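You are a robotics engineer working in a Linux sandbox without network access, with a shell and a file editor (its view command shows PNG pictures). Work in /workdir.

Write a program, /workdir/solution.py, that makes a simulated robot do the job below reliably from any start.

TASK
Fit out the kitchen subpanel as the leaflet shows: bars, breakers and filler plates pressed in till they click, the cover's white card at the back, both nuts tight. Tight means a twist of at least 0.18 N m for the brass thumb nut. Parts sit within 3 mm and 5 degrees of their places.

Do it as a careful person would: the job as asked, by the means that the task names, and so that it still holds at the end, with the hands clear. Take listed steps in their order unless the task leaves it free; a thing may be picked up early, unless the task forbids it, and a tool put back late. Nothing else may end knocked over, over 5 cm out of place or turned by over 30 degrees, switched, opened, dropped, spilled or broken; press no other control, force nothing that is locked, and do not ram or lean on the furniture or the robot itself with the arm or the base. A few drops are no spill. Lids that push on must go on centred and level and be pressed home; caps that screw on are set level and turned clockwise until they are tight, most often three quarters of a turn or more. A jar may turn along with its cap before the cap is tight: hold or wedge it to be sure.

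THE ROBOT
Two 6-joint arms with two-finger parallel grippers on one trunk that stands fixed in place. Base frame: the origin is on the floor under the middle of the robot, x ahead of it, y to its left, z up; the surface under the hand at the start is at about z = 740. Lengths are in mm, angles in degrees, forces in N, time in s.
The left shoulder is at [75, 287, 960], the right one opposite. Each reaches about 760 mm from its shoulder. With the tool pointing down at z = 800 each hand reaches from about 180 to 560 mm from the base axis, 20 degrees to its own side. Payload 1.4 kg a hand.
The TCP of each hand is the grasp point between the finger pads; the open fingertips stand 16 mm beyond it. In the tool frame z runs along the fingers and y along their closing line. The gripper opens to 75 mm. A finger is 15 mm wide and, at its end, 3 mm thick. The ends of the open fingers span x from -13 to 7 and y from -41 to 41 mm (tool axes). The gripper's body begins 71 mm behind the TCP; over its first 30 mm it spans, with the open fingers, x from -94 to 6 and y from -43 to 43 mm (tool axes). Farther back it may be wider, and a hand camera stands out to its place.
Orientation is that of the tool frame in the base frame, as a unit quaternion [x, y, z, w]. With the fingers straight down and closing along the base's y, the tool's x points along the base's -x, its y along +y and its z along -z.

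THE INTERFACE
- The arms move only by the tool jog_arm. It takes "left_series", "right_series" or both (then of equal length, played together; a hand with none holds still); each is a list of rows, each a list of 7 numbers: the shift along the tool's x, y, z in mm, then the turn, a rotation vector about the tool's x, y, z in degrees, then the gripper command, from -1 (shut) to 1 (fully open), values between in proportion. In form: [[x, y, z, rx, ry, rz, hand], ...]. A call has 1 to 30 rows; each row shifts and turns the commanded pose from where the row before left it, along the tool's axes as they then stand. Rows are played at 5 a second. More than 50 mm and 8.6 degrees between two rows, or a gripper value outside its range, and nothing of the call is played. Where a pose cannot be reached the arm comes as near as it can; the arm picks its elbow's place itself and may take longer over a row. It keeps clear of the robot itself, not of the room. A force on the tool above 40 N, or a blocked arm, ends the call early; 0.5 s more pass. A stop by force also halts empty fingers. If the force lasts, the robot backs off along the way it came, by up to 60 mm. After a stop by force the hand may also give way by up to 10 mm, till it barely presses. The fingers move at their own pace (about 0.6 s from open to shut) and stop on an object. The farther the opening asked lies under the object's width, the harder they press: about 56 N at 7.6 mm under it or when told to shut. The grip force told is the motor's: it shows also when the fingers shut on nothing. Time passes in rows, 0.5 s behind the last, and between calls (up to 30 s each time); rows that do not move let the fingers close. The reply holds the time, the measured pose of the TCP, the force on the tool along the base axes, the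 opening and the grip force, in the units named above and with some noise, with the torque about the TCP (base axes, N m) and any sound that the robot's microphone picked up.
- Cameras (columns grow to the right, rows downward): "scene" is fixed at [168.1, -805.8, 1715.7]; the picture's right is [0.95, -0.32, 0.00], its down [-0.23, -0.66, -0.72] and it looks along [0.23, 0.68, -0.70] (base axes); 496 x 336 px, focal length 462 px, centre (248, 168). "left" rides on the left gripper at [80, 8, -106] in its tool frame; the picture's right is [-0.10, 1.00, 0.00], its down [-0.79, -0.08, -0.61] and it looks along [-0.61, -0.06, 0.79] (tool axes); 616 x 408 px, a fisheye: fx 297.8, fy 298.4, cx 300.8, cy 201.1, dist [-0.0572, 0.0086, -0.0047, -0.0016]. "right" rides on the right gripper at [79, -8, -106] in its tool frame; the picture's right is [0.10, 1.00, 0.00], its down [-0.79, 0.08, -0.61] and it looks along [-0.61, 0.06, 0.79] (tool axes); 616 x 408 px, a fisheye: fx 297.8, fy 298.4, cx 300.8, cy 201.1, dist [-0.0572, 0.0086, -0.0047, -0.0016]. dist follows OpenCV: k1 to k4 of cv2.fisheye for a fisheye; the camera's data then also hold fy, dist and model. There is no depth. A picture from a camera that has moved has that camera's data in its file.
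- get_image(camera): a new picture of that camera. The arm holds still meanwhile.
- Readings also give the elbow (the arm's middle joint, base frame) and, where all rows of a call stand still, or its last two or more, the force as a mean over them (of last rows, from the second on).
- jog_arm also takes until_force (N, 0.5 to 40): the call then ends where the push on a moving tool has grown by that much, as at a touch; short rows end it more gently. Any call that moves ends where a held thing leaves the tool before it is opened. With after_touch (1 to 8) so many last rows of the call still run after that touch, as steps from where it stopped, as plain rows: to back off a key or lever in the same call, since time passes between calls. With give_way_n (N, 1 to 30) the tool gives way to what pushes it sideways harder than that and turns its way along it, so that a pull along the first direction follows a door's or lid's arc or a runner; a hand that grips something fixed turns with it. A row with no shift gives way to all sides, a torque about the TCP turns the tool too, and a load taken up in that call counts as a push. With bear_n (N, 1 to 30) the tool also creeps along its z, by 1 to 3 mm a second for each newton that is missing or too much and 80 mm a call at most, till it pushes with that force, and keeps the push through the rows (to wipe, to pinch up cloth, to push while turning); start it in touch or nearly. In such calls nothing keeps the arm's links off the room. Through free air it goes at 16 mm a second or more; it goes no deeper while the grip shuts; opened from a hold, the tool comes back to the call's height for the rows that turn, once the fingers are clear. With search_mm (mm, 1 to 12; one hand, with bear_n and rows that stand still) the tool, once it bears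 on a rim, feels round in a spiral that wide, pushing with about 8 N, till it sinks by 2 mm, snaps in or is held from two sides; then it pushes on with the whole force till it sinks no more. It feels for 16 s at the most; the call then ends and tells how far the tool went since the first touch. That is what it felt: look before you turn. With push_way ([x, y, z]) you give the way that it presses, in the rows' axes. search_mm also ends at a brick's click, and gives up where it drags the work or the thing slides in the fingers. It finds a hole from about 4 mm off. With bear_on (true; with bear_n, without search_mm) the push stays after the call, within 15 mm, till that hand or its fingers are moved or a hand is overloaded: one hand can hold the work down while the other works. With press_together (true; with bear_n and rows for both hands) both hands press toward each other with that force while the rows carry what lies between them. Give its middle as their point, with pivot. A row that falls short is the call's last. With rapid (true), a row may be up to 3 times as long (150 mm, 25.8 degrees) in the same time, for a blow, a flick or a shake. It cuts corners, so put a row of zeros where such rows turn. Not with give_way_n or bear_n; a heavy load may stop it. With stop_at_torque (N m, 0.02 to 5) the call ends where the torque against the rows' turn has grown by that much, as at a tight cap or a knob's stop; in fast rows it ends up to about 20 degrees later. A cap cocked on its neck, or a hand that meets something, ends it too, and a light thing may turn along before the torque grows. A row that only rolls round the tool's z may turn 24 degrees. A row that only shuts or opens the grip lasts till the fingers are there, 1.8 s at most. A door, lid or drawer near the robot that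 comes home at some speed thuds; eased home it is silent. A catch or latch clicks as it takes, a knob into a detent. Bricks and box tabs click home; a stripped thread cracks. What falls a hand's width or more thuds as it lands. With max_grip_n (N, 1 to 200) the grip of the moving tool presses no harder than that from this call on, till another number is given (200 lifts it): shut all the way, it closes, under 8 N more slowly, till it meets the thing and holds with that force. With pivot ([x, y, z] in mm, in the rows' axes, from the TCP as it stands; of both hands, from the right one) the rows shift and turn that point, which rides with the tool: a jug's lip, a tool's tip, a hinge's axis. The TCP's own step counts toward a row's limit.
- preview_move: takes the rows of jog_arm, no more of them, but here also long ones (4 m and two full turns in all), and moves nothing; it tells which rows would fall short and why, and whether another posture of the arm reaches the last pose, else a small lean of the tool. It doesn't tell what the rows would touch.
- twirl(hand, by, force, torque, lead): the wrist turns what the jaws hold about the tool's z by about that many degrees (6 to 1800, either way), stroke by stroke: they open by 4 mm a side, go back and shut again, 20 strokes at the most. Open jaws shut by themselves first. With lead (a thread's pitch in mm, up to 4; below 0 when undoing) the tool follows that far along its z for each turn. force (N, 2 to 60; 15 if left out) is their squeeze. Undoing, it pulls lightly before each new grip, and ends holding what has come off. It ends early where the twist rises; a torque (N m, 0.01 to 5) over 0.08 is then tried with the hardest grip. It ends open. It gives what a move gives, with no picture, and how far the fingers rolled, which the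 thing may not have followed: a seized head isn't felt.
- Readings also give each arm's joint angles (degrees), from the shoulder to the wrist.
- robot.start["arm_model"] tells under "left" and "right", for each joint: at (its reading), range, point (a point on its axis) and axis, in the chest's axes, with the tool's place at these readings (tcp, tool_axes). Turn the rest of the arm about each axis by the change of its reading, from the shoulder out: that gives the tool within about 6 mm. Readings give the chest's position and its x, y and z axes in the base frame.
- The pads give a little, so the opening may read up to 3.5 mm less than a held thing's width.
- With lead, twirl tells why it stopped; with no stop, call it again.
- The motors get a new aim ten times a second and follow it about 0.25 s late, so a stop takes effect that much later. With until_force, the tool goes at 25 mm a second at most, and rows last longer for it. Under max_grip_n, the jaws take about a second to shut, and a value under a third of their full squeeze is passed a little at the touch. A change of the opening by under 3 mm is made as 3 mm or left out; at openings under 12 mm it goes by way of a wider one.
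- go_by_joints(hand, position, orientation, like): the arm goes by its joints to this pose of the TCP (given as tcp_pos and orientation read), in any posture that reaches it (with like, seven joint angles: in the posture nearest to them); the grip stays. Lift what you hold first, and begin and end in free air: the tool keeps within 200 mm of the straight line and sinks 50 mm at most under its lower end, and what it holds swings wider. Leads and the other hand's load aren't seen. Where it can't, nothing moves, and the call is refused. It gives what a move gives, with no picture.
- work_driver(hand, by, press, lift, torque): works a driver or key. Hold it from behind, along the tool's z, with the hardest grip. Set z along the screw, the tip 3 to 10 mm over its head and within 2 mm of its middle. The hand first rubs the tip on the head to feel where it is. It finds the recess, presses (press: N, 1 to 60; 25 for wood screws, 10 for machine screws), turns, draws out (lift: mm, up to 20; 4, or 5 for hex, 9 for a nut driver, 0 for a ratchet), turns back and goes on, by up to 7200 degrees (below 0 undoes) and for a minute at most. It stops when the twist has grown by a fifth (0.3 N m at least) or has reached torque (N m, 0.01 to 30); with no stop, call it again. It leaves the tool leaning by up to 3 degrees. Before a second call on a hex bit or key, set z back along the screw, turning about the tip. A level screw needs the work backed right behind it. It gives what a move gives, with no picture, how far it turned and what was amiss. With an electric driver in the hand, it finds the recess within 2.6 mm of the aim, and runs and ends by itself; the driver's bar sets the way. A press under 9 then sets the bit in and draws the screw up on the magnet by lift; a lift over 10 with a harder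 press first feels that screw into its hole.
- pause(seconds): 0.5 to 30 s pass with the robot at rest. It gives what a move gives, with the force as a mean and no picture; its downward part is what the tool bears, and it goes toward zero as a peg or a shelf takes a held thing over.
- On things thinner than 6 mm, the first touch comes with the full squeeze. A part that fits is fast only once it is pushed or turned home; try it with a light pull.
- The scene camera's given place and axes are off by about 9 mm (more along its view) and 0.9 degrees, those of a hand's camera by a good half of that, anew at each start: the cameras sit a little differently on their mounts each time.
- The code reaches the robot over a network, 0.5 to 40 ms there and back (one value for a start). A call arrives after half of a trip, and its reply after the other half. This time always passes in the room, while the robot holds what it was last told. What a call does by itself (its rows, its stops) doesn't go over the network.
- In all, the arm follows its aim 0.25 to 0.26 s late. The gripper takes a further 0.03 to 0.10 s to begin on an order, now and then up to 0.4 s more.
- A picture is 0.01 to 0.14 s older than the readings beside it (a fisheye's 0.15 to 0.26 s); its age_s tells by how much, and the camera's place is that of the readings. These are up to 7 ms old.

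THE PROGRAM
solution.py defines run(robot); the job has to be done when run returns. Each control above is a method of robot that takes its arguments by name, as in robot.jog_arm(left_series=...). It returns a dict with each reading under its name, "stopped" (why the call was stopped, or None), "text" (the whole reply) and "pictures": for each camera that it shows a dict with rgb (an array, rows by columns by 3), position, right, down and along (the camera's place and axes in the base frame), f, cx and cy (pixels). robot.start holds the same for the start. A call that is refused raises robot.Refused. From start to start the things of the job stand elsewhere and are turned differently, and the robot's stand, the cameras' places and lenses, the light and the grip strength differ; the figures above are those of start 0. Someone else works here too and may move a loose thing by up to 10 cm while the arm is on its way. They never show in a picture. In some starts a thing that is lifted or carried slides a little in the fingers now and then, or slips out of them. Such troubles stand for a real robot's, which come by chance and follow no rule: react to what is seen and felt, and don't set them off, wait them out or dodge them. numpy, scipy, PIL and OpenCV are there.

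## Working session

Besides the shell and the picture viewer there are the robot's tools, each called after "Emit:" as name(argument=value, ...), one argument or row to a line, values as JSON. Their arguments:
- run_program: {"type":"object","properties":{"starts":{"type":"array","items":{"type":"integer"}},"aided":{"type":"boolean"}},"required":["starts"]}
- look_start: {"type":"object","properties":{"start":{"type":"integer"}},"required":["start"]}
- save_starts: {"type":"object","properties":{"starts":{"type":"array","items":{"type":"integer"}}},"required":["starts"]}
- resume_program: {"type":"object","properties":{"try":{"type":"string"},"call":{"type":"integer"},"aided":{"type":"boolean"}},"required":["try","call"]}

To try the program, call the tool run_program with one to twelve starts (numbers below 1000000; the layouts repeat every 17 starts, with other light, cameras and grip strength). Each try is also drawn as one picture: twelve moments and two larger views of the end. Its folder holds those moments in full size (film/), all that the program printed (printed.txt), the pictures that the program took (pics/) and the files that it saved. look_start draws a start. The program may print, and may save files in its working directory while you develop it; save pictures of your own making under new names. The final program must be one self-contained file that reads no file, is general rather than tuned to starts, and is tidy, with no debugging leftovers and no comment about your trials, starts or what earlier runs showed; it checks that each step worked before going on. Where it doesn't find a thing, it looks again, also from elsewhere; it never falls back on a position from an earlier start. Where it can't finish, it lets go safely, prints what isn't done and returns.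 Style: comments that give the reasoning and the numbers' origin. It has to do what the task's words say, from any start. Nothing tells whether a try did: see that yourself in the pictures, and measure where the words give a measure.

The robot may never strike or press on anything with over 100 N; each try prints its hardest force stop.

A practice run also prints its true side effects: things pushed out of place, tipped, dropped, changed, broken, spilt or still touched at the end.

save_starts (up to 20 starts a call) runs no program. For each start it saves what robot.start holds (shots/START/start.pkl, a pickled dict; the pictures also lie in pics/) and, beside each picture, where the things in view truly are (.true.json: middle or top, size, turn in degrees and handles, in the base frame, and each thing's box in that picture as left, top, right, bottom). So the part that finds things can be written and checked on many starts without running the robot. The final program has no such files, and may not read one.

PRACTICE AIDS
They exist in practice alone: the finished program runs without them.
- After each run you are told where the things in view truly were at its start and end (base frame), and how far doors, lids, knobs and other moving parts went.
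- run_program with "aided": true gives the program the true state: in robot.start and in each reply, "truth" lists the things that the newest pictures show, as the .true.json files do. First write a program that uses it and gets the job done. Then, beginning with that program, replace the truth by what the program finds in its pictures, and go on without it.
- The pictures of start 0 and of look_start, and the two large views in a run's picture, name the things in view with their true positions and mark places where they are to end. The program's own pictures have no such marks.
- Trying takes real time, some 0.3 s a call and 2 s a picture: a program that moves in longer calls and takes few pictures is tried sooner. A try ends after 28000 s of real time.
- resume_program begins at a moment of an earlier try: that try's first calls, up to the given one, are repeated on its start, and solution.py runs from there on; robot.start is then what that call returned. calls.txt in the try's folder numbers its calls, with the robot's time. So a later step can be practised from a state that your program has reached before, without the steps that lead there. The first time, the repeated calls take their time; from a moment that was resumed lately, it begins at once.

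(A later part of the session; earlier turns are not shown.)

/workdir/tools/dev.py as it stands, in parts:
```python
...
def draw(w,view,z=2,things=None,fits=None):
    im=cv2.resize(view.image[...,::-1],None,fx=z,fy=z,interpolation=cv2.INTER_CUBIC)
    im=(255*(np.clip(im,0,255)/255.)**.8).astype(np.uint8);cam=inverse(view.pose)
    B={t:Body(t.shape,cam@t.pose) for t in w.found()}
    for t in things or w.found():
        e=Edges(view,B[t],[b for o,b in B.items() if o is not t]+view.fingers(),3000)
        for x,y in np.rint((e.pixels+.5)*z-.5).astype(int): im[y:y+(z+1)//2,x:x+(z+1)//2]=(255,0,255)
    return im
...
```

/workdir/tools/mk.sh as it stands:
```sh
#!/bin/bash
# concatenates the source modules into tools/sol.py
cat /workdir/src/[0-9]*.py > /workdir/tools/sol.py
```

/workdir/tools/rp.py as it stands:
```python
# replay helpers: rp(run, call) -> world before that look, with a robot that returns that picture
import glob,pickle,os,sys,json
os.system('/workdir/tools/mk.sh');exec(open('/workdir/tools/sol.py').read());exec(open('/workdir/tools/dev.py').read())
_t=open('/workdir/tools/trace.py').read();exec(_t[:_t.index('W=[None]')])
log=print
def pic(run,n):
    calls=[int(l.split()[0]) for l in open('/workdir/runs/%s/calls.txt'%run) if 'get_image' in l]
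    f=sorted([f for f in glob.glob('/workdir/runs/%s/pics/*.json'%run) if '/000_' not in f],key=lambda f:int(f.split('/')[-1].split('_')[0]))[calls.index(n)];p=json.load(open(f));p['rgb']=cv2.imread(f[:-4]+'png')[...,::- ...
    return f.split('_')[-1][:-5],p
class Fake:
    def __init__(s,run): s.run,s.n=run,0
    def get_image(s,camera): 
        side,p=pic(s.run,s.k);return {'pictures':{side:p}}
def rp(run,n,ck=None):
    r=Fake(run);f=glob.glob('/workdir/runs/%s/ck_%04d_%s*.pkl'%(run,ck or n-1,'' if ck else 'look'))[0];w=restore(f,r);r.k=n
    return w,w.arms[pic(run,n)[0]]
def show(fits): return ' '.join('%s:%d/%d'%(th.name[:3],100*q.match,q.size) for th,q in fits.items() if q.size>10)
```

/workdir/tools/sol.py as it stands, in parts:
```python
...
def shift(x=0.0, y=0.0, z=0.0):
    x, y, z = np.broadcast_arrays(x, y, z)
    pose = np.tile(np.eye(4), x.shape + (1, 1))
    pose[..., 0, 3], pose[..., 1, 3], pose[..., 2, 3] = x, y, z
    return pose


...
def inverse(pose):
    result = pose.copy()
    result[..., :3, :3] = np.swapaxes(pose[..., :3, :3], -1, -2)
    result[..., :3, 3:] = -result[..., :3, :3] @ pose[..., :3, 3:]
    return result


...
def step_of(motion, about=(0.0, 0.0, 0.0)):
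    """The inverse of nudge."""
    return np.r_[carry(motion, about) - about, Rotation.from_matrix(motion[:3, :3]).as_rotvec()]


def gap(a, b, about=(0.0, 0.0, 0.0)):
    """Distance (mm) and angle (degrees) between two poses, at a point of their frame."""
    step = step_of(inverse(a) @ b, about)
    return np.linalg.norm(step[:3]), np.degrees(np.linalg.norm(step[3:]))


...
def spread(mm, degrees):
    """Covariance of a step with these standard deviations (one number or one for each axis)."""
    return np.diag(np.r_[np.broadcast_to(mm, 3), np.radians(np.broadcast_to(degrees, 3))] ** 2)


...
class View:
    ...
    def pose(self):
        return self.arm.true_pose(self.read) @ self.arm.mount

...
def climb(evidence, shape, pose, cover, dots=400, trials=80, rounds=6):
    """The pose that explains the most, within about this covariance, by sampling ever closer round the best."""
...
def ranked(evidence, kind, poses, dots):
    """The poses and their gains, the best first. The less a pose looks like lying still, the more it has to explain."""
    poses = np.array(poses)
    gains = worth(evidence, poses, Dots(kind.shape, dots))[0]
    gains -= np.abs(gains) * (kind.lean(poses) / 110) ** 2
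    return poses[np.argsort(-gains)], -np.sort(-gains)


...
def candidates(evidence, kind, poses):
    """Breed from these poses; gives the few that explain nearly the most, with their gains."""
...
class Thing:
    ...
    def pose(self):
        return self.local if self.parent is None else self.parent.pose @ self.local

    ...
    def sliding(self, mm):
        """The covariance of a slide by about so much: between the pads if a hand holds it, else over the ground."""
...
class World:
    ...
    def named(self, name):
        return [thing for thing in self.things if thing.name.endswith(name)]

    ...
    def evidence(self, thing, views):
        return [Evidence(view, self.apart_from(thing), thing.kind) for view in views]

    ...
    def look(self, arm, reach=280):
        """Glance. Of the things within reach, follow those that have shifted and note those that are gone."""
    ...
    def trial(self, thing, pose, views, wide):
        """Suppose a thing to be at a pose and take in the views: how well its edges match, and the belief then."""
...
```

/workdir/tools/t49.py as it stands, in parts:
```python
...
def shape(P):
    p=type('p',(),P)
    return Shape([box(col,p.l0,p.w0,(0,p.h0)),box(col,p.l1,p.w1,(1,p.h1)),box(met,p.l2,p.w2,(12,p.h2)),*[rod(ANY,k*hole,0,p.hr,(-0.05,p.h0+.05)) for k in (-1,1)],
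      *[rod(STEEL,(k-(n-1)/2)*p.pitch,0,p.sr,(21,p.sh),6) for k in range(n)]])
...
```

```bash
cd /workdir; sed -n '36,66p' runs/034_start87/log.txt | cut -c1-190; echo; sed -n '100,138p' runs/034_start87/log.txt | cut -c1-190 | grep -v "look" ; echo; sed -n '428,530p' runs/034_start96/log.txt | cut -c1-200 | grep -v "F\[[^]]*\] TRUE\[[^]]* [12][0-9]\.[0-9]\]"
```

```text
    look 81 r d3.0/0.3 enc:74/226 neu:31/108 hand[-0.6 -0.3 -0.5 -0.1  1.  -0.7] rel[ 0.8  3.4 24.9  0.1  0.9 -0.1] F[ 0.  1. -2.] TRUE[-16.3  -3.8  30.8] 1.0/0
    look 83 r d2.1/0.2 enc:72/206 neu:29/124 hand[ 0.6  0.3  0.5  0.1 -1.   0.7] rel[ 1.6 -0.6 20.3 -0.2 -1.4  0.5] F[-4. -3. -1.] TRUE[-14.3   0.8  23.8] 1.0/1
    look 85 r d2.3/0.3 enc:69/206 neu:24/106 hand[ 0.  0. -0.  0.  0.  0.] rel[ 1.5 -0.2 19.1  0.2 -0.2  0.2] F[-2. -3. -1.] TRUE[-13.4   1.3  20.8] 0.0/0
    look 87 r d3.6/0.4 enc:70/225 neu:29/123 hand[ 0.  0. -0.  0.  0.  0.] rel[-3.1 -0.9 11.2 -0.1  0.6 -0.2] F[ 4.  4. -1.] TRUE[-12.1   0.9  15.8] 0.0/0
    look 90 r d3.0/0.2 enc:74/239 neu:31/124 hand[-0.5 -0.4 -0.2 -0.1  0.6 -0.3] rel[ 2.2 -0.5 27.  -0.1  0.1 -0.2] F[ 3.  5. -3.] TRUE[-15.2   0.3  28.8] 0.0/0
    look 92 r d3.4/0.3 enc:73/231 neu:24/107 hand[ 0.5  0.4  0.2  0.1 -0.6  0.3] rel[-2.5  0.4 15.8  0.3  0.1  0.2] F[ 3.  6. -2.] TRUE[-12.4  -0.4  20.8] 0.0/1
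    look 94 r d1.1/0.2 enc:70/205 neu:26/107 hand[ 0.  0. -0.  0.  0.  0.] rel[ 1.4 -1.5 14.4 -0.1 -0.2 -0.2] F[-4. -6.  0.] TRUE[-14.8   1.7  18.8] 0.0/0
    look 96 r d0.8/0.1 enc:64/216 neu:27/122 hand[ 0.  0. -0.  0.  0.  0.] rel[ 0.7 -0.4 10.1  0.  -0.1 -0. ] F[ 7.  7. -2.] TRUE[-14.3   0.8  11.8] 0.0/0
    look 98 r d1.6/0.3 enc:72/189 neu:26/105 hand[ 0.  0. -0.  0.  0.  0.] rel[ 3.8 -0.1 -0.6 -0.1 -0.7  0. ] F[-0. -1.  1.] TRUE[-17.4   0.2   3.8] 0.0/2
    look 102 r d0.6/0.2 enc:73/222 neu:28/109 hand[ 0.  0. -0.  0.  0.  0.] rel[ 3.8  1.2 26.2 -0.1 -0.4  0.1] F[ 1.  1. -0.] TRUE[-16.9  -0.7  30.8] 0.0/2
    look 104 r d2.7/0.2 enc:73/226 neu:26/109 hand[ 0.  0. -0.  0.  0.  0.] rel[ 1.9  1.9 21.2  0.2  0.   0.2] F[ 4.  6. -1.] TRUE[-15.   -1.9  24.8] 0.0/1
    look 106 r d1.1/0.2 enc:70/203 neu:25/108 hand[ 0.  0. -0.  0.  0.  0.] rel[ 0.8  0.9 15.8 -0.1  0.2  0. ] F[-6. -7.  1.] TRUE[-14.7  -0.6  20.8] 0.0/1
    look 108 r d2.1/0.3 enc:70/191 neu:26/104 hand[ 0.  0. -0.  0.  0.  0.] rel[ 2.6  0.6 -1.8 -0.  -0.5 -0. ] F[-1. -2.  0.] TRUE[-15.5  -1.1   2.8] 0.0/3
    press 24 moved [ 1.7 -1.2 -0.4] [-1. -1. -0.] False
      ! 111 stopped in row 11 (right hand): the arm was blocked; the commanded pose is now the measured one 
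    press 30 moved [-0.7  2.4 -1. ] [-5. -5.  1.] False
    look 115 r d0.9/0.2 enc:74/237 neu:26/126 hand[ 0.  0. -0.  0.  0.  0.] rel[ 0.6 -2.8 30.3 -0.2 -0.9 -0.3] F[0. 1. 0.] TRUE[-14.4   3.   34.8] 0.0/3
    look 117 r d0.6/0.1 enc:71/193 neu:26/108 hand[ 0.  0. -0.  0.  0.  0.] rel[-2.2 -0.4 18.8 -0.2  0.2  0.1] F[-0.  0.  0.] TRUE[-11.6   0.1  23.8] 0.0/2
    look 119 r d0.8/0.1 enc:71/182 neu:26/102 hand[ 0.  0. -0.  0.  0.  0.] rel[ 4.1 -0.4 -2.6 -0.2 -0.7  0.1] F[3. 4. 1.] TRUE[-17.4   0.2   2.8] 0.0/3
    look 123 r d0.8/0.1 enc:72/208 neu:32/120 hand[-1.3 -0.1 -1.2 -0.3  1.   0. ] rel[-1.4  1.8 19.  -0.3  1.   0.2] F[-1. -1. -1.] TRUE[-12.8  -1.8  24.8] 0.0/3
    look 125 r d0.9/0.2 enc:71/220 neu:31/123 hand[ 0.3 -0.  -0.3 -0.2 -0.2  0.1] rel[ 1.5  1.9 15.6 -0.4 -0.3 -0.2] F[ 5.  5. -1.] TRUE[-15.   -1.9  21.8] 0.0/4
    look 127 r d2.8/0.3 enc:72/209 neu:27/102 hand[ 0.9  0.1  1.4  0.5 -0.8 -0.1] rel[ 2.4  4.5 15.6  0.9 -1.2  0.3] F[ 2.  2. -0.] TRUE[-14.9  -4.2  20.8] 0.0/4
    look 129 r d0.9/0.2 enc:72/213 neu:28/122 hand[ 0.  0. -0.  0.  0.  0.] rel[ 0.8  2.1 15.2  0.1 -0.3  0.1] F[-1. -2. -0.] TRUE[-13.7  -2.3  20.8] 0.0/3
    look 131 r d1.0/0.2 enc:70/196 neu:28/104 hand[ 0.  0. -0.  0.  0.  0.] rel[ 3.4  1.3 -3.3  0.1 -0.8  0.1] F[-1.  2.  1.] TRUE[-16.4  -1.6   1.8] 0.0/4
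    press 24 moved [1.5 0.5 0.2] [-5. -5.  0.] False
      ! 134 stopped in row 11 (right hand): the arm was blocked; the commanded pose is now the measured one 
    press 30 moved [-0.8  1.7 -0.3] [-5. -7.  1.] False
    look 138 r d1.0/0.2 enc:74/219 neu:29/126 hand[ 0.  0. -0.  0.  0.  0.] rel[ 1.7 -2.2 28.3 -0.2 -0.6 -0. ] F[-4. -5. -1.] TRUE[-15.3   2.5  33.8] 0.0/3
    look 140 r d1.4/0.3 enc:73/206 neu:30/124 hand[-0.4 -0.1 -1.  -0.   0.7 -0.1] rel[ 0.2 -2.3 21.3 -0.1  0.6 -0.1] F[-1. -1.  1.] TRUE[-13.9   2.2  27.8] 0.0/3
    look 142 r d0.9/0.2 enc:70/209 neu:28/79 hand[ 0.4  0.1  1.   0.  -0.7  0.1] rel[ 3.8 -2.7 -3.7 -0.2 -1.1  0. ] F[-2. -1.  1.] TRUE[-16.7   2.9   1.8] 0.0/4
 SETBACK [144 t267 c120] it doesn't go home

  plan 0.0s ground bar [ 516. -174.  764.] yaw92 tilt1 right fam0 tilt30>30 skew0 FINAL
  take [190 t335 c129]
    down [ 0.2  0.3 -1.4 -0.1 -0.2 -0.2] [-2. -0.  2.]
  took True w15.7/15.8 [-0.5  0.1  0.8 -0.7 -0.3 -0.4]
  plan 0.0s ground bar [ 515. -175.  859.] yaw92 tilt1 right fam-1 tilt30>29 skew0 FINAL
  insert [201 t350 c133] tilt29
    press 24 moved [ 0.8 -0.6  1.1] [-0. -1.  0.] False
 SETBACK [268 t428 c149] it doesn't go home

  took True w17.2/17.6 [ 0.3 -0.1 -1.4 -0.   0.5  0. ]
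  plan 0.1s filler [ 449. -223.  855.] yaw-91 tilt1 right fam-1 tilt0>0 skew0 [401. -83. 748.] up1.0
  set_down [733 t1274 c228]
    look 735 r d0.3/0.2 enc:84/69 fil:70/57 hand[ 0.  -0.  -0.1  0.7  0.1  0.2]
    look 737 r d0.8/0.1 enc:76/65 fil:72/58 hand[ 0.   0.  -0.1  0.1 -0.1  0.3]
    down [ 0.1 -1.6 -0.9  0.5 -0.   0. ] [0. 2. 2.]
    look 746 r d1.5/0.2 enc:83/64 
  lies filler [403. -81. 755.] yaw24 tilt0 [ 2.1  0.9  0.1 -0.  -0.  -0.1]
  plan 0.0s filler [403. -81. 755.] yaw24 tilt0 left fam0 tilt0>0 skew0 FINAL
  take [746 t1291 c229]
    look 749 l d0.5/0.1 enc:76/74 
    look 751 l d1.2/0.1 enc:71/92 
    down [-0.3 -0.1  0.2  0.2 -0.1 -0.1] [-1.  0.  0.]
    look 756 l d1.1/0.1 enc:69/71 fil:78/77 hand[-0.6  0.2  1.2  0.1  0.6 -0.3]
  took True w48.5/48.8 [-0.1 -0.2 -1.4  0.1 -0.5  0.3]
  plan 0.0s filler [401. -80. 856.] yaw24 tilt1 left fam-1 tilt1>1 skew0 FINAL
  insert [756 t1311 c231] tilt1
    look 758 l d0.9/0.2 fil:74/80 hand[-0.1 -0.1  0.7  0.1  0.2 -0. ] rel[-2.5 -1.6 62.1  0.4  0.1 -0.6] F[ 1. -0.  1.] TRUE[ 1.5  2.  63.5] -1.0/1
    look 760 l d0.6/0.2 fil:71/74 hand[ 0.   0.3  0.2 -0.1  0.  -0.2] rel[-1.  -0.9 36.2 -0.9  0.5  0. ] F[0. 0. 1.] TRUE[-0.5  1.  37.5] 0.0/1
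    look 766 l d0.7/0.1 fil:82/54 hand[-0.4 -0.1  0.1 -0.3  0.4 -0.2] rel[-0.6 -1.9  4.5 -0.7  0.1 -0.3] F[ 1. -1.  6.] TRUE[-0.5  2.   5.5] 0.0/2
    press 10 moved [-0.1 -0.5 -0.1] [-2.  1.  1.] False
    press 24 moved [ 0.2  0.3 -0.2] [ 0. -2.  2.] False
    follow filler
    look 772 l d0.4/0.1 fil:81/74 hand[ 0.7 -0.2  1.5 -0.4 -5.2  0. ] rel[-0.7 -3.2 32.1 -1.1 -4.6 -0.3] F[-2.  0.  1.] TRUE[ 0.5  3.  31.5] 0.0/1
    look 778 l d0.5/0.0 fil:66/61 hand[-0.  -0.1 -0.1 -0.1 -0.1  0.2] rel[-0.6 -2.2  6.1 -1.   0.2  0.3] F[ 2. -1.  6.] TRUE[-0.5  2.   6.5] 0.0/4
    press 10 moved [-0.9 -0.5  0.1] [-0. -0. -0.] False
    press 24 moved [ 0.1  0.9 -1.1] [-3.  0.  1.] False
    look 784 l d0.8/0.3 fil:74/62 hand[ 0.1  0.1  0.2 -0.1  0.3 -0.1] rel[-0.8 -2.7 32.9 -0.9  0.6  0.1] F[-2.  1.  1.] TRUE[ 0.5  3.  32.5] 0.0/5
    look 790 l d0.8/0.1 blu:46/54 fil:69/49 hand[-0.3  0.3 -0.2 -0.1 -0.   0. ] rel[-1.3  0.1  2.9 -0.4 -0.6  0.1] F[-2.  0.  6.] TRUE[0.5 0.  2.5] 0.0/4
    press 24 moved [0.4 0.8 0.3] [-2.  0. -0.] False
    press 30 moved [ 0.   0.8 -0.4] [ 0. -1.  0.] False
    look 800 l d1.0/0.1 fil:68/47 hand[-0.2 -0.  -0.2  0.  -0.  -0. ] rel[ 0.1 -1.2  5.7 -0.3  0.2  0.1] F[ 0. -1.  8.] TRUE[-1.5  1.   5.5] 0.0/4
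    press 10 moved [ 0.6  0.3 -0.1] [-0. -1.  2.] False
    press 24 moved [-0.3  0.8 -0.5] [-1. -0.  0.] False
    look 806 l d0.2/0.1 blu:48/47 fil:74/60 hand[ 0.1 -0.   0.4 -0.1 -0.4 -0.1] rel[-0.8 -2.6 31.7 -0.6  0.2 -0.2] F[-2.  1.  0.] TRUE[ 0.5  1.  31.5] 0.0/3
    look 810 l d0.8/0.1 fil:68/54 hand[-0.3 -0.1 -0.2 -0.   0.1  0.1] rel[-0.9 -2.2  6.1 -0.  -0.   0. ] F[-0. -1.  7.] TRUE[-0.5  1.   6.5] 0.0/3
    look 818 l d0.4/0.0 fil:72/45 hand[-0.3 -0.   0.  -0.1  2.1 -0. ] rel[-1.  -0.2  2.9 -0.6  2.4  0.1] F[ 1. -1.  6.] TRUE[ 0.5 -1.   3.5] 0.0/4
    press 24 moved [ 0.2 -0.5  0.1] [-0. -0.  1.] False
    press 30 moved [0.3 1.5 0.3] [ 4. -3. -1.] False
 SETBACK [822 t1417 c244] it doesn't go home
  plan 0.0s filler [426. 106. 831.] yaw89 tilt2 left fam-1 tilt5>3 skew0 [394. -28. 747.] up1.0
  set_down [822 t1417 c244]
    look 825 l d1.9/0.1 enc:85/37 fil:72/70 hand[ 0.4 -0.  -0.2 -0.1  0.   0.3]
    look 827 l d1.1/0.1 enc:81/55 fil:57/77 hand[ 0.3  0.1  0.2 -0.2 -0.  -0.7]
    down [-1.1 -0.9 -1.4  0.2 -0.1 -0.2] [ 1. -3.  2.]
    look 836 l d0.7/0.2 enc:85/33 
  lies filler [395. -29. 755.] yaw179 tilt0 [-1.   1.4 -0.  -0.  -0.   1.2]
  plan 0.0s filler [395. -29. 755.] yaw179 tilt0 left fam0 tilt10>10 skew0 FINAL
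  take [836 t1435 c246]
    look 838 l d1.0/0.2 enc:77/21 
    look 840 l d1.0/0.1 enc:71/51 
    down [ 0.3 -0.6  0.6 -0.2 -0.3  0.1] [-1.  2.  0.]
    look 845 l d1.7/0.2 enc:92/29 fil:65/79 hand[-0.3 -0.1  0.5  0.2 -1.3  0.2]
  took True w48.5/48.8 [-0.8  0.1 -1.   0.2  1.6 -0.3]
  plan 0.0s filler [394. -29. 852.] yaw178 tilt2 left fam-1 tilt10>12 skew0 FINAL
  insert [845 t1446 c248] tilt12
    look 847 l d0.5/0.1 fil:78/84 hand[ 0.   0.3  0.5  0.1 -1.2 -0.3] rel[-0.3 -1.  62.8 -0.2 -0.9  0.2] F[ 2. -0. -0.] TRUE[-0.5  0.  62.5] 0.0/2
    look 849 l d0.3/0.1 fil:76/79 hand[-0.2 -0.1 -0.2 -0.1  0.4 -0. ] rel[-0.2 -1.3 36.1 -0.6  0.5 -0.1] F[0. 0. 1.] TRUE[-0.5  0.  36.5] 0.0/3
    look 853 l d0.7/0.1 fil:57/53 hand[-0.1 -0.   0.1  0.   0.4  0.1] rel[-1.8 -0.   1.7  0.4  0.4  0.1] F[ 1. -0.  6.] TRUE[ 0.5 -1.   1.5] 0.0/3
    press 24 moved [-0.2  0.1  0.2] [ 4. -2.  2.] False
    press 30 moved [ 0.2  0.6 -0.4] [ 2. -3.  2.] False
    look 859 l d0.5/0.1 fil:68/73 hand[ 0.  -0.1  0.  -0.1 -0.1 -0.2] rel[-0.2 -1.9 30.3 -0.1  0.2 -0. ] F[ 1. -1. -0.] TRUE[-0.5  1.  30.5] 0.0/2
    look 863 l d0.6/0.1 fil:50/42 hand[-0.4  0.   0.3 -0.4  0.2 -0.1] rel[-1.2 -0.1  1.8 -0.6  0.4  0.1] F[1. 0. 6.] TRUE[-0.5 -1.   2.5] 0.0/3
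    press 24 moved [-0.3 -0.5  0.1] [1. 0. 1.] False
    press 30 moved [0.2 0.5 0.2] [ 3. -1.  1.] False
    look 869 l d0.6/0.2 fil:76/72 hand[ 0.1 -0.1 -0.2  0.3  0.  -0. ] rel[-4.3 -0.6 31.2 -0.3  0.4 -0.3] F[-1.  0. -0.] TRUE[ 3.5 -1.  31.5] -1.0/3
    look 877 l d0.5/0.1 blu:47/56 fil:48/42 hand[-0.4 -0.4  0.2 -0.2  0.1  0. ] rel[-1.   0.   1.8 -0.3  0.2  0.4] F[ 2. -1.  7.] TRUE[-0.5 -1.   1.5] 0.0/3
    press 24 moved [ 0.1  0.6 -0.2] [-2. -0.  0.] False
    press 30 moved [0.2 0.1 0.1] [ 0. -1.  2.] False
    look 887 l d1.0/0.2 fil:56/43 hand[-0.2 -0.4 -0.2 -0.1  2.4  0.3] rel[-1.2  0.2  1.9 -0.4  2.7 -0.1] F[0. 0. 5.] TRUE[ 0.5 -1.   2.5] -1.0/3
    press 24 moved [-0.1  0.2  0.3] [ 1. -0. -0.] False
    press 30 moved [-0.2 -0.1 -0.1] [ 1. -0.  2.] False
    look 893 l d0.3/0.1 fil:76/74 hand[-0.1  0.5  0.4 -0.1 -2.1 -0.3] rel[ 0.1 -2.8 31.9 -0.9 -1.4 -0.3] F[ 2. -0. -0.] TRUE[-0.5  2.  31.5] -1.0/1
    look 899 l d0.7/0.1 fil:51/45 hand[-0.3 -0.2  0.3 -0.   0.3  0.5] rel[-0.6 -1.6  5.6 -0.1  0.5  0.6] F[ 1. -1.  9.] TRUE[-0.5  0.   5.5] 0.0/3
    press 10 moved [-1.4  0.  -3.4] [-1. -0. -1.] False
    press 24 moved [ 0.  -0.3 -0.4] [-2. -0.  1.] False
    press 30 moved [0.4 0.7 0.3] [ 1. -1.  1.] False
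    look 910 l d0.6/0.1 fil:54/42 hand[-0.  -0.2 -0.3  0.   2.3  0.4] rel[-1.1  0.5  1.6 -0.2  2.1  0.7] F[-0.  0.  5.] TRUE[-0.5 -2.   2.5] 0.0/2
    press 24 moved [-0.2 -0.3  0.2] [1. 0. 0.] False
    press 30 moved [0.2 0.4 0.1] [ 1. -1.  1.] False
 SETBACK [914 t1567 c260] it doesn't go home
```

```bash
cd /workdir; sed -n '531,570p' runs/034_start96/log.txt | cut -c1-180; echo; sed -n '372,419p' runs/034_start97/log.txt | cut -c1-180 | grep -v "F\[[^]]*\] TRUE\[[^]]* [123][0-9]\.[0-9]\]"; echo; sed -n '22,36p;100,118p' runs/034_start87/log.txt | cut -c1-180
```

```text
  plan 0.0s filler [425. 107. 830.] yaw92 tilt1 left fam-1 tilt11>10 skew0 [413. -40. 748.] up1.0
  set_down [914 t1567 c260]
    look 917 l d1.2/0.1 enc:89/35 fil:73/71 hand[ 0.2  0.6  0.2 -0.2 -2.7 -0.1]
    look 919 l d1.2/0.1 enc:77/38 fil:42/72 hand[ 0.1 -0.4 -0.1  0.1  0.3  0.1]
    down [ 0.4  0.  -1.5 -0.  -0.3  0.1] [-0.  2.  0.]
    look 926 l d0.5/0.2 enc:80/21 
  lies filler [412. -41. 755.] yaw-176 tilt0 [ 0.3  0.8  0.  -0.   0.   0.1]
  plan 0.0s filler [412. -41. 755.] yaw-176 tilt0 left fam0 tilt10>10 skew0 FINAL
  take [926 t1582 c262]
    look 928 l d1.8/0.3 enc:87/35 
    look 930 l d2.5/0.3 enc:83/39 
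    down [-0.7 -0.8 -0.6 -0.1  0.  -0.1] [-2.  1.  1.]
    look 936 l d0.9/0.2 enc:91/35 fil:74/81 hand[-0.5  0.1  1.4  0.2  0.9  0.3]
  took True w48.5/48.8 [ 0.  -0.1 -0.7  0.2 -0.9 -0.3]
  plan 0.0s filler [413. -41. 853.] yaw-175 tilt1 left fam-1 tilt10>9 skew0 FINAL
  insert [936 t1594 c264] tilt9
    look 938 l d0.6/0.1 blu:47/45 fil:74/86 hand[ 0.2  0.2  0.7  0.   0.7 -0.4] rel[-0.8  1.4 61.8 -0.1  0.7 -0.4] F[ 1. -1.  1.] TRUE[-0.5 -2.  62.5] -1.0/1
    look 940 l d0.8/0.2 fil:73/84 hand[ 0.1 -0.2 -0.3 -0.2  0.3 -0.2] rel[-1.6 -2.  37.7 -0.4  0.8 -0.3] F[ 1. -1.  1.] TRUE[ 0.5  1.  38.5] 0.0/1
    look 942 l d0.2/0.1 fil:73/81 hand[-0.2 -0.1  0.3  0.3 -0.3  0.3] rel[ 1.8  0.4 26.3 -0.  -0.1  0.2] F[ 0. -0. -0.] TRUE[-3.5 -2.  27.5] 0.0/1
    look 944 l d1.0/0.1 fil:72/76 hand[-0.1 -0.1 -0.2 -0.1  0.1 -0. ] rel[ 1.3 -0.3 21.9 -0.1 -0.   0.3] F[-1.  1.  0.] TRUE[-2.5 -1.  23.5] 0.0/1
    look 946 l d0.4/0.0 blu:48/53 fil:69/80 hand[ 0.3  0.3  0.1  0.   0.2 -0.1] rel[ 1.1 -0.  17.1  0.4 -0.2  0.1] F[-1.  1.  0.] TRUE[-2.5 -1.  18.5] 0.0/2
    look 948 l d0.5/0.1 fil:80/56 hand[-0.3  0.1  0.2 -0.2 -0.2 -0.1] rel[-1.8  0.2  1.2 -0.5  0.2 -0. ] F[0. 0. 4.] TRUE[ 0.5 -1.   2.5] 0.0/1
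    press 24 moved [0.1 0.1 0.1] [ 0. -0.  1.] False
    press 30 moved [-0.4 -0.3 -0.2] [-1.  1.  1.] False
    look 952 l d0.5/0.1 fil:78/43 hand[-0.1 -0.4  0.  -0.   0.1  0.4] rel[-1.9  0.4  1.1 -0.5 -0.8 -0.3] F[-1.  1.  1.] TRUE[ 0.5 -2.   2.5] -1.0/2
    look 957 l d1.0/0.2 blu:47/49 
    look 959 l d0.6/0.1  
      ! 963  heard: snap
    press 24 moved [-0.7  0.6 -0.8] [-0. -0.  0.] True
    look 966 l d0.4/0.1  
END [967 t1641 c269] [(array([-0.6,  0.5, -0. ,  0.6,  2. , -3.5]), array([-0.1, -0.9])), (array([-0.2,  0.6,  0.5, -1.9,  0.7,  0.6]), array([-0.3, -1.3]))]

    look 631 l d0.3/0.1 enc:80/49 
    turned True h0.8 left 1 off [ 1.6 -1.8  0.3] [1. 0. 0.] Tz0.02 24.9
    look 636 l d0.2/0.1 enc:83/52 
      ! 640 stopped in row 23 (left hand): the torque grew by the amount asked; the commanded pose is now the measured one 
    turned False h0.2 left 41 off [1.2 0.1 0.2] [ 0.  0. -1.] Tz0.02 24.4
    look 642 l d1.6/0.4 enc:46/23 
      ! 646 stopped in row 3 (left hand): the torque grew by the amount asked; the commanded pose is now the measured one 
    turned False h-0.1 left 171 off [-2.4  4.3  0. ] [1. 1. 1.] Tz-0.07 24.4
    look 648 l d0.7/0.3 enc:74/23 
INSTALL filler [648 t1201 c197] 349MB
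  plan 0.0s filler [440. -76. 756.] yaw89 tilt2 left fam0 tilt22>20 skew0 FINAL
  take [648 t1201 c197]
    look 652 l d0.7/0.1  
    look 654 l d1.0/0.1  
    down [ 2.  -1.   2.4 -0.1  0.4 -0.3] [-5.  4.  0.]
    look 661 l d0.7/0.2 fil:79/76 hand[-0.6 -0.2 -0.2 -0.1  1.1 -0.1]
  took True w48.4/48.8 [-2.3  0.2 -2.  -0.1 -1.4  0.2]
  plan 0.0s filler [435. -73. 851.] yaw89 tilt1 left fam-1 tilt20>19 skew0 FINAL
  insert [661 t1222 c199] tilt19
    look 663 l d0.7/0.2 fil:73/71 hand[-0.4  0.2 -0.1  0.4  0.5  0.2] rel[-1.2 -0.3 59.7  0.4  1.   0.1] F[ 1. -0.  0.] TRUE[-0.5 -0.9 59.5] 0.0/1
    look 671 l d0.8/0.0 fil:76/46 hand[ 0.1 -0.2  0.1 -0.5  0.1 -0.2] rel[-0.3 -2.5  6.1 -0.6  0.   0.4] F[ 0.  1. 10.] TRUE[ 0.2 -3.   5.5] 1.0/2
    press 10 moved [ 1.1 -1.4 -0.2] [1. 1. 0.] False
    press 24 moved [ 0.6 -0.5  0.9] [-2.  0. -0.] False
    look 681 l d1.1/0.1 yel:47/34 fil:76/31 hand[ 0.1 -0.1 -0.1 -0.2 -0.3 -0. ] rel[ 0.7 -1.2  2.1 -0.9  0.1  0.2] F[-1. -0.  5.] TRUE[ 1.3 -2.1  1.5] 1.0/2
    press 24 moved [ 0.2 -0.7 -0. ] [ 1.  0. -0.] False
    press 30 moved [-0.6 -1.4  0.3] [ 3.  1. -0.] False
    look 691 l d0.8/0.1 fil:71/41 hand[-0.2 -0.1  0.2 -0.2  0.2 -0.1] rel[-1.3 -3.1  6.  -0.7 -0.1 -0.2] F[-0.  0.  8.] TRUE[-0.9 -3.9  5.5] 0.0/1
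    follow filler
    look 707 l d1.1/0.1 yel:49/26 fil:75/45 hand[-0.2  0.1 -0.1 -0.2  1.5 -0.2] rel[ 0.6 -2.7  6.4 -0.5  1.5  0. ] F[-1. -0.  9.] TRUE[ 1.2 -3.1  5.5] 0.0/1
    look 715 l d0.4/0.1 yel:48/30 fil:72/43 hand[ 0.   0.1 -0.2 -0.1  1.1 -0.1] rel[-0.8 -0.9  3.3 -0.7  1.1 -0.3] F[-0. -0.  5.] TRUE[-0.5 -0.9  2.5] 0.0/1
    press 10 moved [-0.  -0.6  1.1] [-0.  0.  0.] False
    press 24 moved [-0.7  0.8 -1. ] [-0.  0. -0.] False
    press 30 moved [ 0.8 -1.   0.7] [2. 0. 0.] False
 SETBACK [720 t1317 c214] it doesn't go home

INSTALL neutral bar [60 t142 c96] 319MB
  plan 0.0s neutral bar [476. -82. 760.] yaw95 tilt7 right fam1 tilt37>30 skew0 FINAL
  take [60 t142 c96]
    look 62 r d1.8/0.4 enc:80/152 neu:44/76 
    look 64 r d1.7/0.1 neu:31/106 enc:81/101 
    down [ 1.2  0.9 -0.  -0.4  0.1  0.2] [-1.  0.  1.]
    look 69 r d3.3/0.4 neu:29/112 enc:78/144 hand[ 0.  0. -0.  0.  0.  0.]
  took True w15.5/12.2 [-1.2  0.  -0.   0.  -0.1  0. ]
  plan 0.0s neutral bar [472. -83. 867.] yaw94 tilt6 right fam-1 tilt36>30 skew0 FINAL
  insert [69 t162 c99] tilt30
    look 71 r d2.8/0.4 enc:71/223 neu:25/109 hand[ 0.  0. -0.  0.  0.  0.] rel[  1.5   0.8 110.3   0.1  -0.5  -0. ] F[-7. -8. -3.] TRUE[-16.   -0.2 112.8] 0.0/6
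    look 73 r d1.2/0.2 enc:73/230 neu:28/117 hand[ 0.  0. -0.  0.  0.  0.] rel[ 0.  -0.5 26.2  0.   0.1 -0.1] F[ 3.  3. -0.] TRUE[-14.3   0.8  27.8] 0.0/7
    look 75 r d1.3/0.1 enc:71/202 neu:25/106 hand[ 0.  0. -0.  0.  0.  0.] rel[-0.1  0.1 18.4  0.1  0.2  0.1] F[-7. -8.  0.] TRUE[-13.8  -0.1  21.8] 0.0/7
    look 77 r d0.9/0.1 enc:69/223 neu:26/106 hand[ 0.  0. -0.  0.  0.  0.] rel[ 8.1 -0.5  2.1 -0.4 -1.5 -0. ] F[3. 3. 0.] TRUE[-21.    0.4   5.8] 0.0/1
    look 81 r d3.0/0.3 enc:74/226 neu:31/108 hand[-0.6 -0.3 -0.5 -0.1  1.  -0.7] rel[ 0.8  3.4 24.9  0.1  0.9 -0.1] F[ 0.  1. -2.] TRUE[-16.3  -3.8  30.8] 1.0/0
  plan 0.0s ground bar [ 516. -174.  764.] yaw92 tilt1 right fam0 tilt30>30 skew0 FINAL
  take [190 t335 c129]
    look 192 r d0.8/0.1 enc:84/126 
    look 194 r d0.4/0.1 enc:85/116 
    look 196 r d1.8/0.3 enc:84/107 
    down [ 0.2  0.3 -1.4 -0.1 -0.2 -0.2] [-2. -0.  2.]
    look 201 r d1.1/0.3 gro:68/135 enc:83/105 hand[-0.1  0.1  0.7  0.4 -0.5  0.7]
  took True w15.7/15.8 [-0.5  0.1  0.8 -0.7 -0.3 -0.4]
  plan 0.0s ground bar [ 515. -175.  859.] yaw92 tilt1 right fam-1 tilt30>29 skew0 FINAL
  insert [201 t350 c133] tilt29
    look 203 r d2.5/0.3 enc:78/202 gro:61/133 neu:48/126 hand[-0.3 -0.2  0.1 -0.2  0.2 -0.3] rel[ -1.1   2.7 107.1  -0.3   0.4   0.1] F[-1. -2. -0.] TRUE[  0.1  -2.1 102.8] 0.0/1
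    look 205 r d0.8/0.1 enc:77/206 gro:59/136 hand[-0.4 -0.   0.2 -0.   0.3  0.1] rel[-0.9  0.9 30.4 -0.2  0.2 -0.1] F[-0.  2. -0.] TRUE[ 0.4 -0.7 26.8] 0.0/0
    look 207 r d1.5/0.4 enc:75/203 gro:56/135 hand[-0.1  0.  -0.  -0.1  0.2  0.1] rel[-1.8 -1.3 17.6 -0.4  0.6  0.1] F[ 4.  7. -2.] TRUE[-0.2  2.4 12.8] 0.0/0
    look 209 r d2.0/0.2 enc:71/209 gro:53/136 hand[ 0.1  0.  -0.  -0.1 -0.1 -0.1] rel[ 1.2 -1.7 13.4 -0.  -0.1 -0.3] F[ 3.  7. -2.] TRUE[-2.4  2.2  9.8] 0.0/1
    look 211 r d1.0/0.2 enc:77/210 gro:52/134 hand[-0.1 -0.   0.1 -0.  -0.1  0. ] rel[ 0.5 -0.6 10.   0.2 -0.2 -0. ] F[ 1.  2. -0.] TRUE[-1.9  1.4  6.8] 0.0/1
    look 213 r d1.6/0.1 enc:76/212 gro:49/116 neu:49/101 hand[-0.   0.1  0.1  0.3  1.7  0.2] rel[ 5.8 -0.1  8.3  0.5  0.3  0.2] F[-4. -8.  4.] TRUE[-8.1  0.1  4.8] 0.0/1
    look 217 r d1.4/0.1 enc:73/207 gro:59/136 hand[ 0.1 -0.  -0.  -0.  -1.3 -0.2] rel[ 1.6 -0.1 19.9  0.  -1.  -0.2] F[ 1.  2. -1.] TRUE[-2.8  0.9 16.8] 0.0/1
    look 219 r d0.7/0.2 enc:73/206 gro:57/124 hand[ 0.2  0.  -0.  -0.2  0.1  0. ] rel[ 1.8  0.  20.9 -0.2 -0.8  0. ] F[-0. -2.  0.] TRUE[-2.3  0.  17.8] 0.0/1
    look 221 r d0.8/0.1 enc:75/214 gro:55/125 hand[-0.1  0.   0.   0.   0.1  0.1] rel[ 1.1  1.3 18.4  0.   0.1  0.2] F[-0. -1. -0.] TRUE[-1.8 -0.9 14.8] 0.0/0
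```

```bash
cd /workdir/tools; cat > t82.py <<'E'
exec(open('rp.py').read())
for name,n,nm in (('034_start87',62,'neutral bar'),('034_start87',69,'neutral bar'),('034_start87',73,'neutral bar'),('034_start92',104,'ground bar'),('034_start92',106,'ground bar'),('034_start92',117,'ground bar'),('034_start92',128,'ground bar')):
    try: w,arm=rp(name,n)
    except Exception as e: print(n,e);continue
    w.look(arm);th=w.named(nm)[0];views=[w.view];ev=w.evidence(th,views);kind=th.kind;pose=th.pose
    g0=ranked(ev,kind,[pose],1200)[1][0];kept=w.trial(th,pose,views,th.sliding(0.8)+spread(0.3,0.3))
    s='%d lost%d kept m%.2f g%.0f |'%(n,th in w.lost,kept.match,g0)
    for p,g in candidates(ev,kind,np.array([pose,*pose@kind.turns])): s+=' %s/%.0f g%.2f m%.2f'%(step_of(inverse(pose)@p,th.shape.middle)[:3].round(),gap(p,pose)[1],g/g0,w.trial(th,p,views,kind.slack/16).match)
    s+=' || '
    for dx in (-14,14):
        p=climb(ev,th.shape,pose@shift(dx),spread(2,3));g=ranked(ev,kind,[p],1200)[1][0];s+=' %s/%.0f g%.2f m%.2f'%(step_of(inverse(pose)@p,th.shape.middle)[:3].round(),gap(p,pose)[1],g/g0,w.trial(th,p,views,kind.slack/16).match)
    print(s,flush=True)
    cv2.imwrite('/workdir/v/b%d.png'%n,draw(w,w.view,2,[th]))
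E
python3 t82.py; grep -n "look 10[0-9]\|look 11[0-7]\|look 12[0-8]" ../runs/034_start92/log.txt | head -20; python3 -c "
import cv2,numpy as np
a=[cv2.imread('/workdir/v/b%d.png'%n)[100:700,250:1000] for n in (62,106)]
cv2.imwrite('/workdir/v/a.png',np.hstack(a))"
```

```text
62 lost0 kept m0.34 g4539 | [-1. -3. -4.]/96 g1.23 m0.36 [ 6. -5. -1.]/66 g1.14 m0.35 [1. 2. 7.]/177 g1.13 m0.41 ||  [-16.   4.   2.]/11 g1.07 m0.42 [12.  2.  2.]/5 g1.26 m0.48
69 lost0 kept m0.25 g-6040 | [ 9. 14. 17.]/167 g-0.01 m0.19 ||  [-11.   3.  -2.]/8 g1.37 m0.24 [15.  0.  4.]/7 g0.28 m0.47
73 lost0 kept m0.25 g-11744 | [ 25. -13.  16.]/151 g0.10 m0.17 ||  [-3.  6. -0.]/16 g0.87 m0.21 [21.  5. -5.]/17 g0.55 m0.26
104 lost0 kept m0.41 g5264 | [-2.  2. -1.]/174 g1.11 m0.54 ||  [-10.  -2.  -3.]/9 g1.03 m0.48 [6. 7. 2.]/3 g1.07 m0.56
106 lost1 kept m0.24 g6523 | [3. 6. 0.]/6 g2.64 m0.62 ||  [-4.  2. -4.]/5 g2.26 m0.42 [5. 7. 2.]/4 g2.61 m0.61
66:    look 100 r d0.7/0.3 enc:80/224 gro:47/87 
68:    look 102 r d1.8/0.1 enc:93/30 
71:    look 104 r d0.8/0.2 enc:75/218 
72:    look 106 r d1.3/0.2 enc:75/178 gro:23/132 
76:    look 109 r d2.8/0.4 enc:96/61 fil:41/76 
77:    look 111 r d0.7/0.3 enc:82/222 
79:    look 113 r d0.7/0.1 enc:84/35 
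82:    look 115 r d1.7/0.2 enc:87/165 neu:41/36 
83:    look 117 r d1.3/0.3 gro:28/72 enc:90/65 
87:    look 120 r d1.1/0.2 enc:96/48 fil:46/74 
88:    look 122 r d0.6/0.3 enc:81/204 
90:    look 124 r d1.3/0.1 enc:91/32 
93:    look 126 r d1.4/0.2 enc:89/162 neu:41/41 
94:    look 128 r d0.8/0.3 gro:21/80 enc:91/80 
601:    look 1002 r d0.7/0.1 fil:63/73 hand[-1.   0.2  1.3 -0.   0.4  0.1]
605:    look 1004 r d1.9/0.1 enc:84/68 fil:54/80 hand[ 0.2 -0.   0.2  0.6 -0.7  0.3]
606:    look 1006 r d1.1/0.1 enc:87/57 fil:49/80 hand[-0.  -0.1 -0.  -0.3 -0.1 -0.2]
608:    look 1013 r d0.9/0.1 enc:85/72 
612:    look 1016 l d1.0/0.3 enc:81/70 
613:    look 1018 l d1.2/0.0 enc:90/87 fil:38/88 Traceback (most recent call last):
  File "/workdir/tools/t82.py", line 13, in <module>
    cv2.imwrite('/workdir/v/b%d.png'%n,draw(w,w.view,2,[th]))
                                       ~~~~^^^^^^^^^^^^^^^^^
  File "<string>", line 16, in draw
KeyError: <__main__.Thing object at 0x7fd2a576dc70>
[ WARN:0@0.029] global loadsave.cpp:275 findDecoder imread_('/workdir/v/b106.png'): can't open/read file: check file path/integrity
Traceback (most recent call last):
  File "<string>", line 3, in <module>
    a=[cv2.imread('/workdir/v/b%d.png'%n)[100:700,250:1000] for n in (62,106)]
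       ~~~~~~~~~~~~~~~~~~~~~~~~~~~~~~~~~~^^^^^^^^^^^^^^^^^^
TypeError: 'NoneType' object is not subscriptable
```

View /workdir/v/a.png

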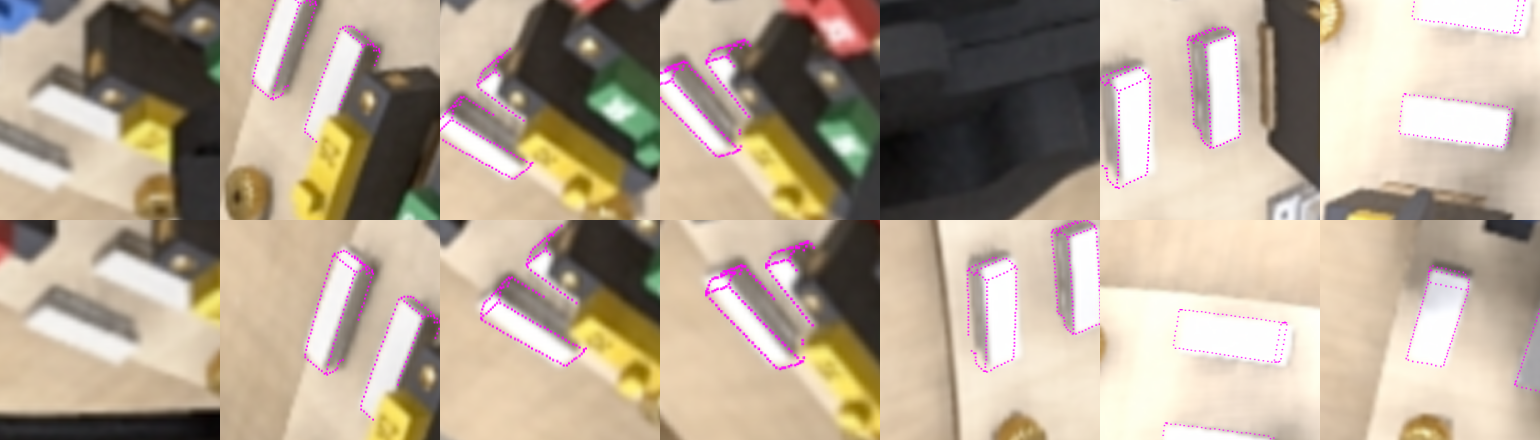

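```bash
cd /workdir/tools; sed -i "s/    cv2.imwrite('\/workdir\/v\/b%d/    w.lost.discard(th);cv2.imwrite('\/workdir\/v\/b%d/" t82.py; python3 t82.py | tail -2; sed -n '52,100p' ../runs/034_start92/log.txt | cut -c1-160;  python3 -c "
import cv2,numpy as np
a=[cv2.imread('/workdir/v/b%d.png'%n)[100:620,350:900] for n in (62,69,104,106,117,128)]
cv2.imwrite('/workdir/v/a.png',np.vstack([np.hstack(a[:3]),np.hstack(a[3:])]))"; grep -n "choose.*neutral" ../runs/034_start87/log.txt
```

```text
117 lost1 kept m0.23 g12531 | [4. 6. 2.]/174 g1.33 m0.47 ||  [-6.  3.  2.]/9 g1.17 m0.33 [10.  8.  1.]/7 g1.41 m0.45
128 lost1 kept m0.21 g10734 | [10.  7.  0.]/173 g1.66 m0.48 ||  [-6.  3. -0.]/8 g1.42 m0.38 [10.  8. -1.]/8 g1.67 m0.47
  plan 1.4s ground bar [645. -90. 757.] yaw-114 tilt75 right fam2 tilt49>50 skew18 [512. 104. 748.] up0.0
  take [79 t155 c82]
    look 82 r d2.9/0.6 enc:84/147 neu:42/42 
    look 84 r d1.5/0.2 enc:86/119 nut:37/28 
    down [ 0.  -1.1 -1.   0.1 -0.1 -0. ] [-2.  0.  1.]
    look 89 r d1.4/0.2 enc:84/159 gro:70/51 neu:48/42 hand[ 1.4  0.8  0.4  1.  -0.1 -0.7]
  took True w23.5/23.5 [-2.7  0.5 -1.9  0.7  8.3 -0.8]
  plan 0.3s ground bar [644. -89. 853.] yaw-128 tilt82 None
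  plan 0.4s ground bar [644. -89. 853.] yaw-128 tilt82 None
  PUT BACK [89 t173 c98]
 SETBACK [96 t198 c98] no way to bring a ground bar to its place
 RECOVER [96 t198 c98] ['ground bar']
    follow ground bar
    look 98 r d1.7/0.4 enc:95/58 
    look 100 r d0.7/0.3 enc:80/224 gro:47/87 
    follow ground bar
    look 102 r d1.8/0.1 enc:93/30 
  plan 1.9s ground bar [651. -86. 749.] yaw-130 tilt87 right fam2 tilt43>40 skew30 [357. 126. 748.] up0.0
  take [102 t209 c102]
    look 104 r d0.8/0.2 enc:75/218 
    look 106 r d1.3/0.2 enc:75/178 gro:23/132 
 SETBACK [106 t217 c103] the ground bar isn't where it was
 RECOVER [106 t217 c103] ['ground bar']
    follow ground bar
    look 109 r d2.8/0.4 enc:96/61 fil:41/76 
    look 111 r d0.7/0.3 enc:82/222 
    follow ground bar
    look 113 r d0.7/0.1 enc:84/35 
  plan 1.4s ground bar [651. -86. 750.] yaw-130 tilt85 right fam2 tilt50>50 skew3 [349. 137. 748.] up0.0
  take [113 t230 c106]
    look 115 r d1.7/0.2 enc:87/165 neu:41/36 
    look 117 r d1.3/0.3 gro:28/72 enc:90/65 
 SETBACK [117 t237 c108] the ground bar isn't where it was
 RECOVER [117 t237 c108] ['ground bar']
    follow ground bar
    look 120 r d1.1/0.2 enc:96/48 fil:46/74 
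    look 122 r d0.6/0.3 enc:81/204 
    follow ground bar
    look 124 r d1.3/0.1 enc:91/32 
  plan 1.8s ground bar [650. -86. 750.] yaw-130 tilt83 right fam2 tilt49>50 skew0 [353. 219. 748.] up0.0
  take [124 t250 c111]
    look 126 r d1.4/0.2 enc:89/162 neu:41/41 
    look 128 r d0.8/0.3 gro:21/80 enc:91/80 
 SETBACK [128 t258 c112] the ground bar isn't where it was
FAILED INSTALL ground bar
 RECOVER [128 t258 c112] ['ground bar']
    follow ground bar
    look 131 r d1.0/0.2 enc:96/54 
    look 133 r d1.0/0.2 enc:83/209 
14:   choose True neutral bar [476. -82. 760.] yaw95 tilt7
```

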